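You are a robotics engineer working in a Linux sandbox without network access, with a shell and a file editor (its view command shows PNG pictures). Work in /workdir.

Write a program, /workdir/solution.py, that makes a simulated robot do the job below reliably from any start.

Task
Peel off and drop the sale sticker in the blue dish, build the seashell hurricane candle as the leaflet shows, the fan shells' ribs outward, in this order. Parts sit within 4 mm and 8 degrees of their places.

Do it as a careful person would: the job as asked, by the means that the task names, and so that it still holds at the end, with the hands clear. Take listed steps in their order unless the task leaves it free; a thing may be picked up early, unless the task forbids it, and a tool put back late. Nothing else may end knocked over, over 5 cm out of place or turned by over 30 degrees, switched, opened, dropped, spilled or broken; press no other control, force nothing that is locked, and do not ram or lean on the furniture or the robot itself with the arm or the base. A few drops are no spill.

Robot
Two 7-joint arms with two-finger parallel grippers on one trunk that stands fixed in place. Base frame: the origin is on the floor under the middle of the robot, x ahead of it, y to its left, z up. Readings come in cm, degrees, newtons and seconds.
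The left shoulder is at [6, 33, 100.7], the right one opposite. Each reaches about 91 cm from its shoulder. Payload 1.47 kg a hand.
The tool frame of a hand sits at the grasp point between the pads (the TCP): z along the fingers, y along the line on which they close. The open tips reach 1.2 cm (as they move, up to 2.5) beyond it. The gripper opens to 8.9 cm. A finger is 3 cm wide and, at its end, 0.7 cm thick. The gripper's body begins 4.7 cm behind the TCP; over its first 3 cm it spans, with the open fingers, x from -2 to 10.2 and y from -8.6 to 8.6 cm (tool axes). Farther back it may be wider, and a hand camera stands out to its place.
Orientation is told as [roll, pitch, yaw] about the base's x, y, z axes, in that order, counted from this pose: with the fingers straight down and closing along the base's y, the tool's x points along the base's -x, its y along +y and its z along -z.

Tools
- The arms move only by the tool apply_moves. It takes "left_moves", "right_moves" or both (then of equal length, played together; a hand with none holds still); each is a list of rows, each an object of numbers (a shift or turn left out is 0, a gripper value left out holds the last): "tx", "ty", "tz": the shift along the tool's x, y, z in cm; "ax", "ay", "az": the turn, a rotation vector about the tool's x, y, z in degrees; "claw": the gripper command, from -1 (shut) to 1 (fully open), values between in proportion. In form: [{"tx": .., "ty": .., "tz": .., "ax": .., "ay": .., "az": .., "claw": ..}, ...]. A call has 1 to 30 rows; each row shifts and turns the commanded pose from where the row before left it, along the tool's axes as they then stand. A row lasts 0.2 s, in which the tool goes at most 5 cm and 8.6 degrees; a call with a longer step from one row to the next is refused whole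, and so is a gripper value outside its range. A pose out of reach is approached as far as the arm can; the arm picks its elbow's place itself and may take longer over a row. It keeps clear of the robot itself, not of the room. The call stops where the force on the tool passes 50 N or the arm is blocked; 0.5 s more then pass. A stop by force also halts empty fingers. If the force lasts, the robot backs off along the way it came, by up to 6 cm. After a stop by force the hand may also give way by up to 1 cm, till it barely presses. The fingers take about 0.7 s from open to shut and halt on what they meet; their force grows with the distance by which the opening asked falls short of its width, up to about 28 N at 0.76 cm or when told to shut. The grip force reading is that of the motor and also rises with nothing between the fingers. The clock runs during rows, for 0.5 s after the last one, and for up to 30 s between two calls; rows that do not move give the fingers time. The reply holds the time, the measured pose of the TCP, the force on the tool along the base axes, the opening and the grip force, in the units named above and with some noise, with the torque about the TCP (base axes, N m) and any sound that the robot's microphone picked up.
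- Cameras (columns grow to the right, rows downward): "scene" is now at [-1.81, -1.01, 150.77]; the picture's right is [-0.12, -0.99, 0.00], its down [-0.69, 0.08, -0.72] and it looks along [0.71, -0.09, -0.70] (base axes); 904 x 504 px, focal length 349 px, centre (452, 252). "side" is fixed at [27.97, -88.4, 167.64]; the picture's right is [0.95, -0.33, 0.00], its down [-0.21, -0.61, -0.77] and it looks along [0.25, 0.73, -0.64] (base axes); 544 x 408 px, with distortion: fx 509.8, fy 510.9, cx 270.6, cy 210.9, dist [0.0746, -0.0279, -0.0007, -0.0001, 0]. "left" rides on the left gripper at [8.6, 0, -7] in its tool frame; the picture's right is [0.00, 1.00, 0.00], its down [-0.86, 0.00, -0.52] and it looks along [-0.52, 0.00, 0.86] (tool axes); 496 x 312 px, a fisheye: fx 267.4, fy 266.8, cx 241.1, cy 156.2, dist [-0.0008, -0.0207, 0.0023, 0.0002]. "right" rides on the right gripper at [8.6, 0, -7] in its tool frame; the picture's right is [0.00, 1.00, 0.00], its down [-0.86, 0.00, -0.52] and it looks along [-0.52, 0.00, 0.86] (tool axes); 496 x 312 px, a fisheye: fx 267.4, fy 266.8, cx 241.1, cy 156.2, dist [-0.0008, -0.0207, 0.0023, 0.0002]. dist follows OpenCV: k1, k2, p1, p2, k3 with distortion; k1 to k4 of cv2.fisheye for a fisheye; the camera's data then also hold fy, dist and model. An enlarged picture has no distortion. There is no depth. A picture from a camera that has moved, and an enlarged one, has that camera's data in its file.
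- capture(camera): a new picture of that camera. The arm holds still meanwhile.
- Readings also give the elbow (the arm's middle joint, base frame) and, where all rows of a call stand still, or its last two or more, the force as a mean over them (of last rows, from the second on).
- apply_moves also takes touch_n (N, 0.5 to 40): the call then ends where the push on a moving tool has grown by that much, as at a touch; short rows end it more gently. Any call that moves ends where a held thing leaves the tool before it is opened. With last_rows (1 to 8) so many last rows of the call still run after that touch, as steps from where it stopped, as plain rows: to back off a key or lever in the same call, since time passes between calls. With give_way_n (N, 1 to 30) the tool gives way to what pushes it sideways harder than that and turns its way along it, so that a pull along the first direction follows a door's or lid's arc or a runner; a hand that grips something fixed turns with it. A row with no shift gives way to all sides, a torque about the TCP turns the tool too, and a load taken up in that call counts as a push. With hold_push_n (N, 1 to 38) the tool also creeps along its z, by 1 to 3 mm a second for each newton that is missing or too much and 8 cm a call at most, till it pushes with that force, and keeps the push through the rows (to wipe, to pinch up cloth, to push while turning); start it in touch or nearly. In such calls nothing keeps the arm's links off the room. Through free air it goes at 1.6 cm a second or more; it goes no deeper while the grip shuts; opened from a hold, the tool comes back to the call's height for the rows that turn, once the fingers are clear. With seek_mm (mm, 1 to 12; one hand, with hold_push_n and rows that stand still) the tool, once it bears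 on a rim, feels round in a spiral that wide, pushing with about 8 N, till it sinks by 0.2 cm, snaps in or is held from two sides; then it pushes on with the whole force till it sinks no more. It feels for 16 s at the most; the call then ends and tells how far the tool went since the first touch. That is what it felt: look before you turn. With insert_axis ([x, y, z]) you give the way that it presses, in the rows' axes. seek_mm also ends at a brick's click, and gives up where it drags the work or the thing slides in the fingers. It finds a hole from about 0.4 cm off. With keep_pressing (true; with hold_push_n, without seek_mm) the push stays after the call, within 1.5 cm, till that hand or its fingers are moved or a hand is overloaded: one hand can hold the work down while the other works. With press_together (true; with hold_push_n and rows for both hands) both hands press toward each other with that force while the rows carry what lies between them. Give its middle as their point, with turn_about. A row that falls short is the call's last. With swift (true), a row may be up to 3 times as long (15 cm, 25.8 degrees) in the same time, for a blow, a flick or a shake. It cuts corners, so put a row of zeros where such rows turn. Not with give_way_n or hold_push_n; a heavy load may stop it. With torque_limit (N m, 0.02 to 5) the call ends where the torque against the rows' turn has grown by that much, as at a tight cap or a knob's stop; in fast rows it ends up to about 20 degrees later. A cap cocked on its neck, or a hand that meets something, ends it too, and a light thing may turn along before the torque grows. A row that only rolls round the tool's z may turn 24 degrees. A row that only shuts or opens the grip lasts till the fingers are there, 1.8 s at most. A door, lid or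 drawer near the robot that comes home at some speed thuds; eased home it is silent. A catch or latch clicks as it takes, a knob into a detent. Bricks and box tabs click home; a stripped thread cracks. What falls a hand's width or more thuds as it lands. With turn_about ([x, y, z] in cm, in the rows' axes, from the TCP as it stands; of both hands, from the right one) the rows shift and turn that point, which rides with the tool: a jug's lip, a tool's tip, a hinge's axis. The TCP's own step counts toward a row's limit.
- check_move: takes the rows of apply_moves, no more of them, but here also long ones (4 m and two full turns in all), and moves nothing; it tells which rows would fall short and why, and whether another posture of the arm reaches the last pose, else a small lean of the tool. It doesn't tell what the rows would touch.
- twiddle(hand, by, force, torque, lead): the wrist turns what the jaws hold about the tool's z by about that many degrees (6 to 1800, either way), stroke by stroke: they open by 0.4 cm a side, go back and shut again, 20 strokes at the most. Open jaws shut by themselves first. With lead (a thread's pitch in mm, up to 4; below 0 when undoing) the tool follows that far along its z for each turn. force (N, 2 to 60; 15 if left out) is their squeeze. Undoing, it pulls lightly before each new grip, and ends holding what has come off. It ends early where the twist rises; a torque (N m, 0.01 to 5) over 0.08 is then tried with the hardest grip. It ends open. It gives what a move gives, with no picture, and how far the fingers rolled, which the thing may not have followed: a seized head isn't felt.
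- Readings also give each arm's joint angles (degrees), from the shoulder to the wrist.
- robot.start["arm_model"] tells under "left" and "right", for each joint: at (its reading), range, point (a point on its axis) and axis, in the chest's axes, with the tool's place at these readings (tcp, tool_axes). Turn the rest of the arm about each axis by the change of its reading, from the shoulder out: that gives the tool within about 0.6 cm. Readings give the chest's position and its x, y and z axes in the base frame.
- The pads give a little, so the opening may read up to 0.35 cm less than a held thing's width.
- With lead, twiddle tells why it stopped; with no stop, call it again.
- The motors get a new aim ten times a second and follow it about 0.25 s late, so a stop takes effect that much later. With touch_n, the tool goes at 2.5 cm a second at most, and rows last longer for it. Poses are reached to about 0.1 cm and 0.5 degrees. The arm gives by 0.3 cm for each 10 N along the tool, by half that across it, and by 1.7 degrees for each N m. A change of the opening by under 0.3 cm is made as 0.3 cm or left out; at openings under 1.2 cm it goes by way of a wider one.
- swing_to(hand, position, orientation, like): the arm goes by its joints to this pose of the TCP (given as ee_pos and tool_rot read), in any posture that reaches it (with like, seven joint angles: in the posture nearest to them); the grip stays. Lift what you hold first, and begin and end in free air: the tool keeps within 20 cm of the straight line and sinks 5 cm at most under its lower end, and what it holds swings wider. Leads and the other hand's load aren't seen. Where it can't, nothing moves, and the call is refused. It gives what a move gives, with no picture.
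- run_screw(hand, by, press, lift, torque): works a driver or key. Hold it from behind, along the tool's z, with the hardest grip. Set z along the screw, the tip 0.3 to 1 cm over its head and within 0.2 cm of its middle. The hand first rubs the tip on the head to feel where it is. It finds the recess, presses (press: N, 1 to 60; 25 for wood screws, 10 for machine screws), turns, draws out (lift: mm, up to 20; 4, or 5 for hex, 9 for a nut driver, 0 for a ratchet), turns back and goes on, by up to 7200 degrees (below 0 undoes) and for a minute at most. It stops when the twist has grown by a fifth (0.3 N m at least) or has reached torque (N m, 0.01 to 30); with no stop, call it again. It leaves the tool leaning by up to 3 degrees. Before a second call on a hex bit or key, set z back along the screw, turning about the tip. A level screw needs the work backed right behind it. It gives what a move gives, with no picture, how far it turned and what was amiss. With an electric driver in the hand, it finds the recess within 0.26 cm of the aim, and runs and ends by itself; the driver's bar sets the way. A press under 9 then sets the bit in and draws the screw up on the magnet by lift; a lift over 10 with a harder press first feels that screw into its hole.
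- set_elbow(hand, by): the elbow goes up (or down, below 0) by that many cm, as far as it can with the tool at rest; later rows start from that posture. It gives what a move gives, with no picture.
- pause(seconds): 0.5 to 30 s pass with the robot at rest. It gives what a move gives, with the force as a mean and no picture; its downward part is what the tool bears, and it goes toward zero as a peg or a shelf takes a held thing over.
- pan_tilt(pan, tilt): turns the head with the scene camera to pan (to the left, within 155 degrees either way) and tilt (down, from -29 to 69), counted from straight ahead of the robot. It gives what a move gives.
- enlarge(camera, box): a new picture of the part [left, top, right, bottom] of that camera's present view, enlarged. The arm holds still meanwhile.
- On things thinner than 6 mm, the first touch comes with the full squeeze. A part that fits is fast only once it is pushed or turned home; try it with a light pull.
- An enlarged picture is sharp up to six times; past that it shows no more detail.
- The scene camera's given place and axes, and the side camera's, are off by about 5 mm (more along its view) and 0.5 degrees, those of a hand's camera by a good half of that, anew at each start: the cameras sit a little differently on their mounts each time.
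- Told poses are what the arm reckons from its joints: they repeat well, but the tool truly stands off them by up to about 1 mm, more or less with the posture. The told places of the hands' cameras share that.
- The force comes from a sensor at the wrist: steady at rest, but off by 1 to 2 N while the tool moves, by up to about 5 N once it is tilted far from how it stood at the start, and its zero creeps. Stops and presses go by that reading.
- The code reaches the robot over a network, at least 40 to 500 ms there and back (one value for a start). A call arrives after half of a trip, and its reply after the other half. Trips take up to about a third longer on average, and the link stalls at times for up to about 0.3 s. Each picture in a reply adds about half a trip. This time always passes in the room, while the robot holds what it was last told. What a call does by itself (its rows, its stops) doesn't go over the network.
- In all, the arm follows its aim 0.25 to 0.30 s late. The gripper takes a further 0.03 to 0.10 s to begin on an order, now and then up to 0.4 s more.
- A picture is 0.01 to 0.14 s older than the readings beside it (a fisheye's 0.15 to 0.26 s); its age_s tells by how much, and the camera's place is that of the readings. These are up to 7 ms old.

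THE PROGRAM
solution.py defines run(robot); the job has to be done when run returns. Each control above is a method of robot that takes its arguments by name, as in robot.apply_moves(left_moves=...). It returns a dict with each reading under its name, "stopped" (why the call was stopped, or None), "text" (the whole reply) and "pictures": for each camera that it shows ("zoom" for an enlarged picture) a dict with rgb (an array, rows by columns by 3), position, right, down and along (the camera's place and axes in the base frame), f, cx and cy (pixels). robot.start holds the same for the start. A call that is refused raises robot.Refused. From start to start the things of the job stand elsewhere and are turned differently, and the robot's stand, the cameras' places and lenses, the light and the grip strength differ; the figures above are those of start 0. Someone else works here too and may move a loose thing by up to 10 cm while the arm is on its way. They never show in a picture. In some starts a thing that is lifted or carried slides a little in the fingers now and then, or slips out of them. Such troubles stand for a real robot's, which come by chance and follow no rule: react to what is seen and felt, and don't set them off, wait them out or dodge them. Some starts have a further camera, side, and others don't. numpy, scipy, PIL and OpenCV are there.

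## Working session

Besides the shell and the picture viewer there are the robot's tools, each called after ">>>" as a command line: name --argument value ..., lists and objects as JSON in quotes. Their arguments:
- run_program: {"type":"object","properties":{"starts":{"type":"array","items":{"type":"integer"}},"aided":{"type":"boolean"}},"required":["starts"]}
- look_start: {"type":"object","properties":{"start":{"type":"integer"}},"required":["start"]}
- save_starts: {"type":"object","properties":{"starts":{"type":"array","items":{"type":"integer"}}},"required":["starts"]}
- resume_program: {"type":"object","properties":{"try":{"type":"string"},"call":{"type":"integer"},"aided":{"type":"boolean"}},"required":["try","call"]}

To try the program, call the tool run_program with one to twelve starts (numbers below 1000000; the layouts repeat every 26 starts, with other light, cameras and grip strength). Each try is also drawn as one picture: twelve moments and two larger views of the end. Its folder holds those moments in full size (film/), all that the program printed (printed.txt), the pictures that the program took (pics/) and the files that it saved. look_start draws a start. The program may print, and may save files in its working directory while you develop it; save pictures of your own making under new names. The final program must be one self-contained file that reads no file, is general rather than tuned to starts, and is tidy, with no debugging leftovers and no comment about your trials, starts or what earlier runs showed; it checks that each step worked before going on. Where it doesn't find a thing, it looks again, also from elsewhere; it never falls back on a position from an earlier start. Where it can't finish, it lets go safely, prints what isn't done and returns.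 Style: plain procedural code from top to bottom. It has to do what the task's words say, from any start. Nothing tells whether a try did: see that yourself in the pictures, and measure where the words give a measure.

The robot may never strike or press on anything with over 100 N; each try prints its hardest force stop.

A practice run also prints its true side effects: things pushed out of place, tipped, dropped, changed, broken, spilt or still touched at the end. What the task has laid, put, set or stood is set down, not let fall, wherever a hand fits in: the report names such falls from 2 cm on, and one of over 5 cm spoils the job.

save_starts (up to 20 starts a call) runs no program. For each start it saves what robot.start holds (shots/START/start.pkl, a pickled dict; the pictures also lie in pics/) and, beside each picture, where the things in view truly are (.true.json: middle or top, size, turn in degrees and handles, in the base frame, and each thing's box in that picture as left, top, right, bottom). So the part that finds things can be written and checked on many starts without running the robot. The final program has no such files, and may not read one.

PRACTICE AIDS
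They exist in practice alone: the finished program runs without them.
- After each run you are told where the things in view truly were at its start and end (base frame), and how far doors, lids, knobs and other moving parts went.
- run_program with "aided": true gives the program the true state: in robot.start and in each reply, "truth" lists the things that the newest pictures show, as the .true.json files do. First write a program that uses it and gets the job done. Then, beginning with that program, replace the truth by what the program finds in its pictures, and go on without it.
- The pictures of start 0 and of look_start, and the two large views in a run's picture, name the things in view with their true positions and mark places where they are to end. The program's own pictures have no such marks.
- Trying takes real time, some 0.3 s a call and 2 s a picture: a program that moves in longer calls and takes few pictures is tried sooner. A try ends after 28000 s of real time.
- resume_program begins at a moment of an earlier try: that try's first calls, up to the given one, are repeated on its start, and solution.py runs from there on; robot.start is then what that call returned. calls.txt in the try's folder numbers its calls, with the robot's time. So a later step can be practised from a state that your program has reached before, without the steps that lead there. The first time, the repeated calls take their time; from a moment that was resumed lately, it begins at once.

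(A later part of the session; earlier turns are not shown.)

View /workdir/runs/029_start164/film.png

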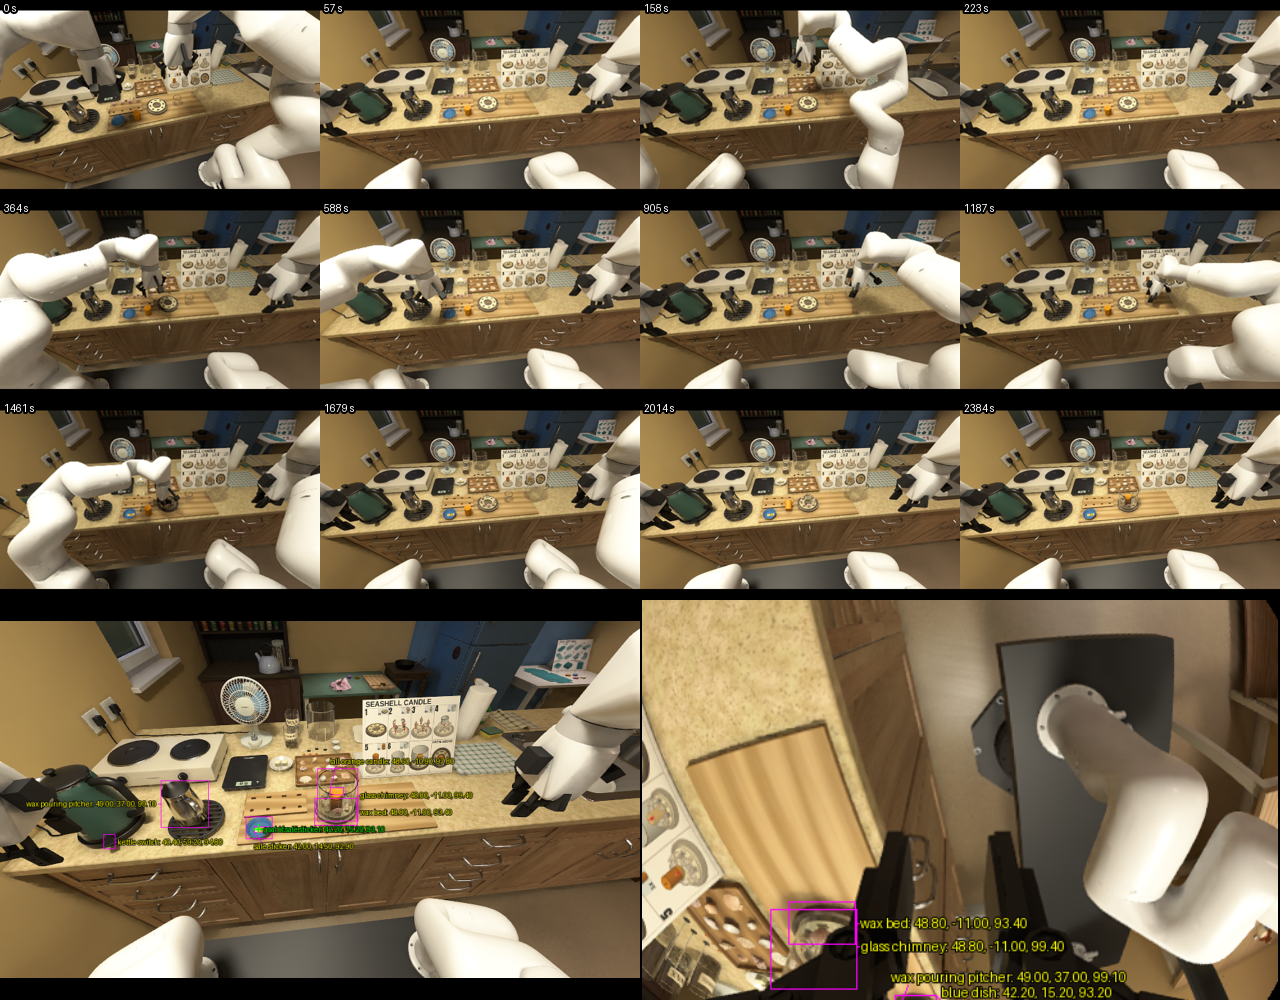

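```bash
cd /workdir; md5sum solution.py final_v1.py; wc -l solution.py; ls runs | tail -12; echo; cat runs/029_start164/printed.txt; echo; ls runs/029_start164; wc -l runs/029_start164/calls.txt; grep -n -i -E "left the|slip|leave|stopp" runs/029_start164/calls.txt | head -40
```

```text
164f7975caaf906d19236815fbcda695  solution.py
164f7975caaf906d19236815fbcda695  final_v1.py
1711 solution.py
028_start145
028_start153
029_start147
029_start148
029_start150
029_start151
029_start154
029_start156
029_start164
029_start168
029_start172
029_start181

Trouble: a spiral wasn't found
Trouble: the right hand stopped on its way: stopped in row 4 (right hand): the held thing left the tool; the commanded pose is now the measured one
Trouble: the fingers didn't get round the candle
The sticker is in the dish and the hurricane candle is built.

calls.txt
film
film.png
pics
printed.txt
solution.py
1252 runs/029_start164/calls.txt
```

```bash
cd /workdir; for d in runs/029_*; do echo "== $d"; cat $d/printed.txt | head -20; done; grep -n -E "open\(|pickle|truth|np\.load|imread|imwrite" solution.py
```

```text
== runs/029_start147
The sticker is in the dish and the hurricane candle is built.
== runs/029_start148
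The sticker is in the dish and the hurricane candle is built.
== runs/029_start150
The sticker is in the dish and the hurricane candle is built.
== runs/029_start151
The sticker is in the dish and the hurricane candle is built.
== runs/029_start154
The sticker is in the dish and the hurricane candle is built.
== runs/029_start156
The sticker is in the dish and the hurricane candle is built.
== runs/029_start164
Trouble: a spiral wasn't found
Trouble: the right hand stopped on its way: stopped in row 4 (right hand): the held thing left the tool; the commanded pose is now the measured one
Trouble: the fingers didn't get round the candle
The sticker is in the dish and the hurricane candle is built.
== runs/029_start168
The sticker is in the dish and the hurricane candle is built.
== runs/029_start172
The sticker is in the dish and the hurricane candle is built.
== runs/029_start181
The sticker is in the dish and the hurricane candle is built.
```

```bash
cd /workdir; head -5 runs/029_start164/calls.txt | cut -c1-250; echo ...; ls runs/029_start164/film; ls runs/029_start164/pics | wc -l; ls runs/029_start164/pics | tail -80 | tr '\n' ' '; echo; awk 'NR>980' runs/029_start164/calls.txt | cut -c1-140 | head -280
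```

```text
1 0.1 s capture
2 0.5 s capture
3 7.3 s apply_moves
4 9.2 s apply_moves
5 15.9 s apply_moves
...
00_0s.png
01_57s.png
02_158s.png
03_223s.png
04_364s.png
05_588s.png
06_905s.png
07_1187s.png
08_1461s.png
09_1679s.png
10_2014s.png
11_2384s.png
780
863_zoom.json 863_zoom.png 864_zoom.json 864_zoom.png 869_zoom.json 869_zoom.png 870_zoom.json 870_zoom.png 873_zoom.json 873_zoom.png 874_zoom.json 874_zoom.png 883_zoom.json 883_zoom.png 884_zoom.json 884_zoom.png 888_zoom.json 888_zoom.png 889_zoom.json 889_zoom.png 894_zoom.json 894_zoom.png 896_zoom.json 896_zoom.png 897_zoom.json 897_zoom.png 900_zoom.json 900_zoom.png 901_zoom.json 901_zoom.png 904_zoom.json 904_zoom.png 905_zoom.json 905_zoom.png 907_zoom.json 907_zoom.png 914_zoom.json 914_zoom.png 916_zoom.json 916_zoom.png 917_zoom.json 917_zoom.png 921_scene.json 921_scene.png 923_zoom.json 923_zoom.png 925_zoom.json 925_zoom.png 927_zoom.json 927_zoom.png 929_zoom.json 929_zoom.png 933_zoom.json 933_zoom.png 937_zoom.json 937_zoom.png 941_zoom.json 941_zoom.png 945_zoom.json 945_zoom.png 949_zoom.json 949_zoom.png 957_zoom.json 957_zoom.png 961_zoom.json 961_zoom.png 967_zoom.json 967_zoom.png 972_zoom.json 972_zoom.png 979_zoom.json 979_zoom.png 983_zoom.json 983_zoom.png 988_zoom.json 988_zoom.png 992_zoom.json 992_zoom.png 996_zoom.json 996_zoom.png 
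981 1935.2 s pause
982 1938.5 s apply_moves
983 1939.5 s apply_moves
984 1940.8 s apply_moves
985 1942.0 s pause
986 1942.2 s enlarge
987 1943.9 s pause
988 1944.0 s enlarge
989 1944.3 s enlarge
990 1949.9 s apply_moves
991 1951.1 s set_elbow
992 1957.2 s apply_moves
993 1958.4 s pause
994 1958.6 s enlarge
995 1958.8 s enlarge
996 1960.0 s apply_moves
997 1961.5 s apply_moves
998 1962.7 s pause
999 1962.8 s enlarge
1000 1963.0 s enlarge
1001 1964.9 s apply_moves
1002 1966.4 s apply_moves
1003 1968.6 s apply_moves
1004 1969.8 s pause
1005 1969.9 s enlarge
1006 1971.5 s pause
1007 1971.7 s enlarge
1008 1972.0 s enlarge
1009 1975.6 s apply_moves
1010 1976.8 s pause
1011 1976.9 s enlarge
1012 1977.1 s enlarge
1013 1978.3 s pause
1014 1978.5 s enlarge
1015 1980.6 s apply_moves
1016 1981.8 s pause
1017 1985.2 s apply_moves
1018 1986.3 s apply_moves
1019 1987.4 s apply_moves
1020 1988.6 s pause
1021 1988.8 s enlarge
1022 1990.5 s pause
1023 1990.6 s enlarge
1024 1990.8 s enlarge
1025 1993.8 s apply_moves
1026 1995.0 s pause
1027 1995.1 s enlarge
1028 1995.3 s enlarge
1029 1996.5 s apply_moves
1030 1998.4 s apply_moves
1031 1999.5 s pause
1032 1999.7 s enlarge
1033 1999.9 s enlarge
1034 2001.8 s apply_moves
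1035 2003.3 s apply_moves
1036 2005.1 s apply_moves
1037 2006.4 s apply_moves
1038 2012.7 s apply_moves
1039 2013.7 s set_elbow
1040 2013.8 s capture
1041 2016.8 s pause
1042 2016.9 s enlarge
1043 2018.7 s pause
1044 2018.9 s enlarge
1045 2020.1 s pause
1046 2020.3 s enlarge
1047 2021.5 s pause
1048 2021.7 s enlarge
1049 2029.0 s apply_moves
1050 2030.7 s apply_moves
1051 2031.8 s pause
1052 2032.2 s enlarge
1053 2035.7 s apply_moves
1054 2036.8 s pause
1055 2037.0 s enlarge
1056 2043.8 s apply_moves
1057 2044.8 s apply_moves
1058 2045.9 s pause
1059 2046.0 s enlarge
1060 2047.5 s apply_moves
1061 2054.3 s apply_moves
1062 2055.5 s set_elbow
1063 2056.7 s pause
1064 2056.8 s enlarge
1065 2063.6 s apply_moves
1066 2065.4 s apply_moves
1067 2066.6 s pause
1068 2066.8 s enlarge
1069 2069.1 s apply_moves
1070 2070.2 s set_elbow
1071 2074.1 s apply_moves
1072 2075.3 s pause
1073 2075.4 s enlarge
1074 2082.2 s apply_moves
1075 2084.2 s apply_moves
1076 2085.4 s pause
1077 2085.5 s enlarge
1078 2099.4 s apply_moves
1079 2101.7 s apply_moves
1080 2102.8 s pause
1081 2103.1 s enlarge
1082 2110.0 s apply_moves
1083 2110.9 s apply_moves
1084 2112.1 s pause
1085 2112.3 s enlarge
1086 2114.0 s pause
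1087 2114.2 s enlarge
1088 2127.7 s apply_moves
1089 2128.8 s pause
1090 2129.0 s enlarge
1091 2129.2 s enlarge
1092 2130.4 s apply_moves
1093 2133.5 s apply_moves
1094 2134.6 s pause
1095 2134.8 s enlarge
1096 2135.1 s enlarge
1097 2136.5 s apply_moves
1098 2137.5 s apply_moves
1099 2140.6 s apply_moves
1100 2141.8 s pause
1101 2141.9 s enlarge
1102 2142.2 s enlarge
1103 2143.6 s apply_moves
1104 2144.9 s apply_moves
1105 2148.0 s apply_moves
1106 2149.1 s pause
1107 2149.3 s enlarge
1108 2149.5 s enlarge
1109 2150.9 s apply_moves
1110 2152.1 s apply_moves
1111 2155.2 s apply_moves
1112 2156.9 s apply_moves
1113 2162.2 s apply_moves
1114 2163.2 s set_elbow
1115 2163.4 s capture
1116 2166.5 s pause
1117 2166.6 s enlarge
1118 2168.4 s pause
1119 2168.5 s enlarge
1120 2169.8 s pause
1121 2169.9 s enlarge
1122 2171.2 s pause
1123 2171.3 s enlarge
1124 2178.1 s apply_moves
1125 2179.8 s apply_moves
1126 2180.9 s pause
1127 2181.1 s enlarge
1128 2184.2 s apply_moves
1129 2186.1 s apply_moves
1130 2187.4 s set_elbow
1131 2188.5 s pause
1132 2188.7 s enlarge
1133 2195.4 s apply_moves
1134 2197.3 s apply_moves
1135 2198.5 s pause
1136 2198.7 s enlarge
1137 2200.8 s apply_moves
1138 2202.0 s set_elbow
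1139 2205.1 s apply_moves
1140 2206.2 s pause
1141 2206.4 s enlarge
1142 2213.1 s apply_moves
1143 2215.0 s apply_moves
1144 2216.2 s pause
1145 2216.3 s enlarge
1146 2230.7 s apply_moves
1147 2232.2 s apply_moves
1148 2233.3 s pause
1149 2233.5 s enlarge
1150 2240.2 s apply_moves
1151 2241.1 s apply_moves
1152 2242.3 s pause
1153 2242.4 s enlarge
1154 2244.2 s pause
1155 2244.3 s enlarge
1156 2257.8 s apply_moves
1157 2259.0 s pause
1158 2259.1 s enlarge
1159 2259.3 s enlarge
1160 2260.7 s apply_moves
1161 2263.4 s apply_moves
1162 2264.5 s pause
1163 2264.7 s enlarge
1164 2264.9 s enlarge
1165 2266.8 s apply_moves
1166 2268.3 s apply_moves
1167 2273.1 s apply_moves
1168 2274.2 s pause
1169 2274.3 s enlarge
1170 2274.6 s enlarge
1171 2276.7 s apply_moves
1172 2277.9 s pause
1173 2278.1 s enlarge
1174 2278.3 s enlarge
1175 2279.9 s apply_moves
1176 2281.0 s pause
1177 2283.0 s apply_moves
1178 2284.0 s apply_moves
1179 2285.5 s apply_moves
1180 2291.5 s apply_moves
1181 2292.6 s pause
1182 2292.8 s enlarge
1183 2293.0 s enlarge
1184 2294.2 s apply_moves
1185 2296.3 s apply_moves
1186 2297.4 s pause
1187 2297.6 s enlarge
1188 2297.8 s enlarge
1189 2299.7 s apply_moves
1190 2301.2 s apply_moves
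1191 2305.7 s apply_moves
1192 2307.0 s pause
1193 2307.2 s enlarge
1194 2308.8 s pause
1195 2308.9 s enlarge
1196 2309.2 s enlarge
1197 2311.6 s apply_moves
1198 2312.8 s pause
1199 2312.9 s enlarge
1200 2313.2 s enlarge
1201 2314.4 s pause
1202 2314.6 s enlarge
1203 2317.0 s apply_moves
1204 2318.1 s pause
1205 2322.0 s apply_moves
1206 2323.1 s apply_moves
1207 2324.4 s apply_moves
1208 2325.5 s pause
1209 2325.7 s enlarge
1210 2327.3 s pause
1211 2327.5 s enlarge
1212 2327.7 s enlarge
1213 2334.3 s apply_moves
1214 2338.2 s apply_moves
1215 2339.3 s pause
1216 2339.4 s enlarge
1217 2339.7 s enlarge
1218 2341.1 s apply_moves
1219 2343.6 s apply_moves
1220 2344.7 s pause
1221 2344.9 s enlarge
1222 2345.1 s enlarge
1223 2347.1 s apply_moves
1224 2348.6 s apply_moves
1225 2351.9 s apply_moves
1226 2353.0 s pause
1227 2353.2 s enlarge
1228 2354.8 s pause
1229 2355.0 s enlarge
1230 2355.2 s enlarge
1231 2358.3 s apply_moves
1232 2359.4 s pause
1233 2359.6 s enlarge
1234 2359.8 s enlarge
1235 2361.1 s pause
1236 2361.3 s enlarge
1237 2364.9 s apply_moves
1238 2366.1 s pause
1239 2366.2 s enlarge
1240 2366.5 s enlarge
1241 2368.4 s apply_moves
1242 2369.5 s pause
1243 2372.9 s apply_moves
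1244 2374.0 s apply_moves
1245 2375.3 s apply_moves
1246 2376.4 s pause
1247 2376.6 s enlarge
1248 2378.3 s pause
1249 2378.5 s enlarge
1250 2378.7 s enlarge
1251 2382.9 s apply_moves
1252 2384.3 s set_elbow
```

```bash
cd /workdir; python3 - <<'E'
import glob,os,re
from PIL import Image, ImageDraw
fs=glob.glob('runs/029_start164/pics/*.png')
fs=sorted(fs,key=lambda f:int(re.match(r'(\d+)',os.path.basename(f)).group(1)))
sel=fs[-70:]
W,H=200,150
M=Image.new('RGB',(W*10,H*7))
for i,f in enumerate(sel):
    im=Image.open(f).convert('RGB'); im.thumbnail((W,H))
    ImageDraw.Draw(im).text((2,2),os.path.basename(f),fill=(255,0,0))
    M.paste(im,((i%10)*W,(i//10)*H))
M.save('/tmp/m164.png'); print([os.path.basename(f) for f in sel])
E
```

```text
['1103_zoom.png', '1105_zoom.png', '1107_zoom.png', '1111_zoom.png', '1114_zoom.png', '1118_zoom.png', '1123_zoom.png', '1127_zoom.png', '1132_zoom.png', '1136_zoom.png', '1140_zoom.png', '1144_zoom.png', '1146_zoom.png', '1150_zoom.png', '1151_zoom.png', '1155_zoom.png', '1156_zoom.png', '1161_zoom.png', '1162_zoom.png', '1167_zoom.png', '1168_zoom.png', '1175_scene.png', '1177_zoom.png', '1179_zoom.png', '1181_zoom.png', '1183_zoom.png', '1187_zoom.png', '1192_zoom.png', '1196_zoom.png', '1201_zoom.png', '1205_zoom.png', '1209_zoom.png', '1213_zoom.png', '1215_zoom.png', '1218_zoom.png', '1219_zoom.png', '1223_zoom.png', '1224_zoom.png', '1229_zoom.png', '1230_zoom.png', '1234_zoom.png', '1235_zoom.png', '1243_zoom.png', '1244_zoom.png', '1248_zoom.png', '1249_zoom.png', '1254_zoom.png', '1256_zoom.png', '1257_zoom.png', '1260_zoom.png', '1261_zoom.png', '1263_zoom.png', '1270_zoom.png', '1272_zoom.png', '1273_zoom.png', '1277_zoom.png', '1278_zoom.png', '1282_zoom.png', '1283_zoom.png', '1288_zoom.png', '1290_zoom.png', '1291_zoom.png',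 '1294_zoom.png', '1295_zoom.png', '1297_zoom.png', '1300_zoom.png', '1301_zoom.png', '1308_zoom.png', '1310_zoom.png', '1311_zoom.png']
```

View /tmp/m164.png

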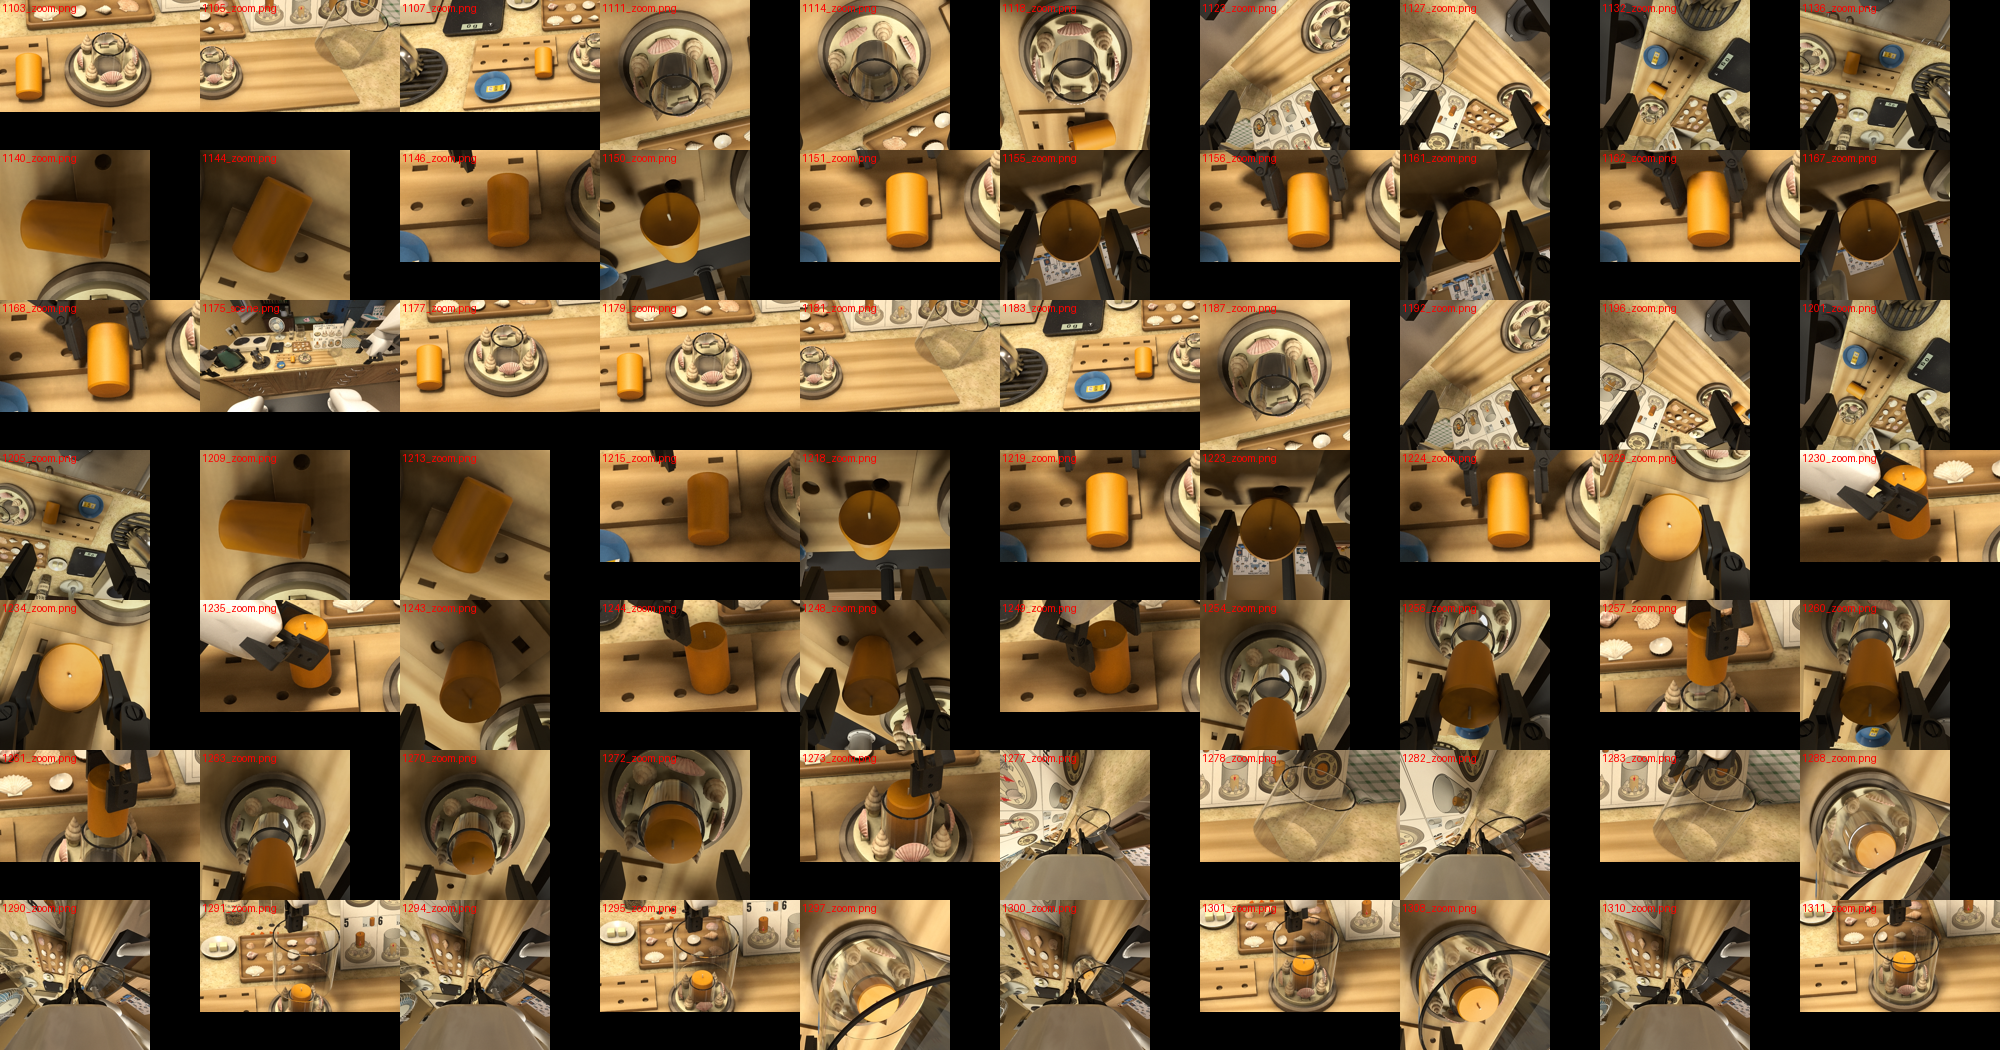

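```bash
cd /workdir; python3 - <<'E'
import glob,os,re
from PIL import Image, ImageDraw
fs=glob.glob('runs/029_start164/pics/*.png')
fs=sorted(fs,key=lambda f:int(re.match(r'(\d+)',os.path.basename(f)).group(1)))
sel=fs[-92:-68]
W,H=300,225
M=Image.new('RGB',(W*6,H*4))
for i,f in enumerate(sel):
    im=Image.open(f).convert('RGB'); im.thumbnail((W,H))
    ImageDraw.Draw(im).text((2,2),os.path.basename(f),fill=(255,0,0))
    M.paste(im,((i%6)*W,(i//6)*H))
M.save('/tmp/m164b.png')
E
```

```text
(no output)
```

View /tmp/m164b.png

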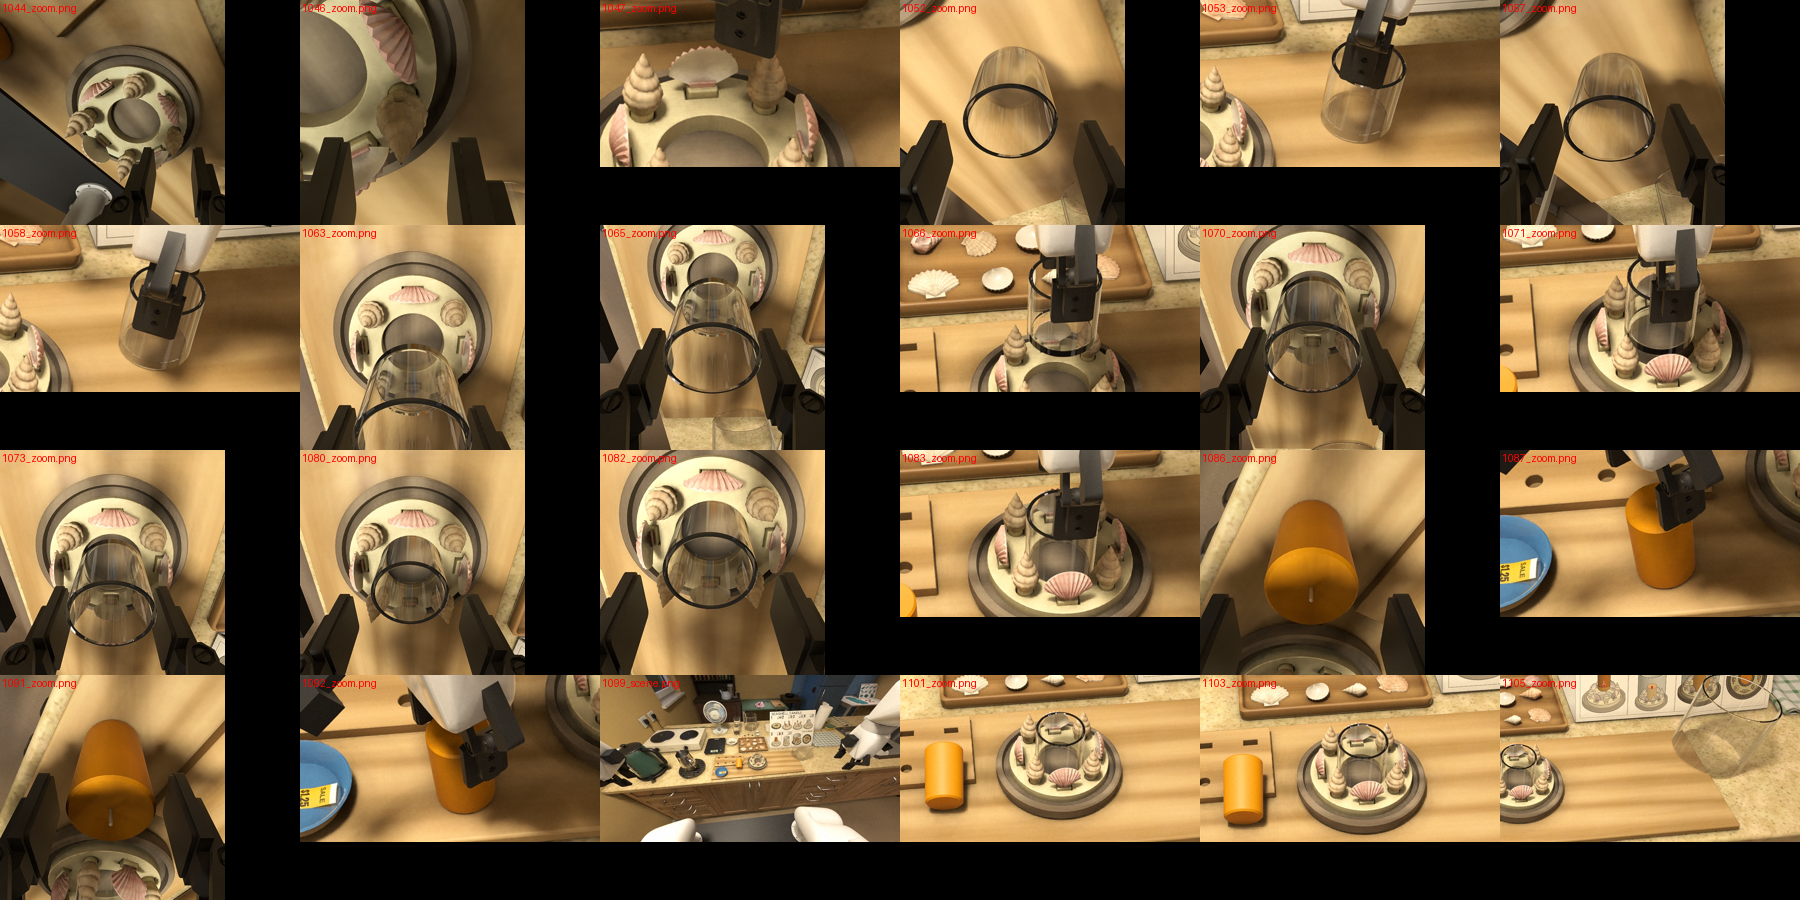

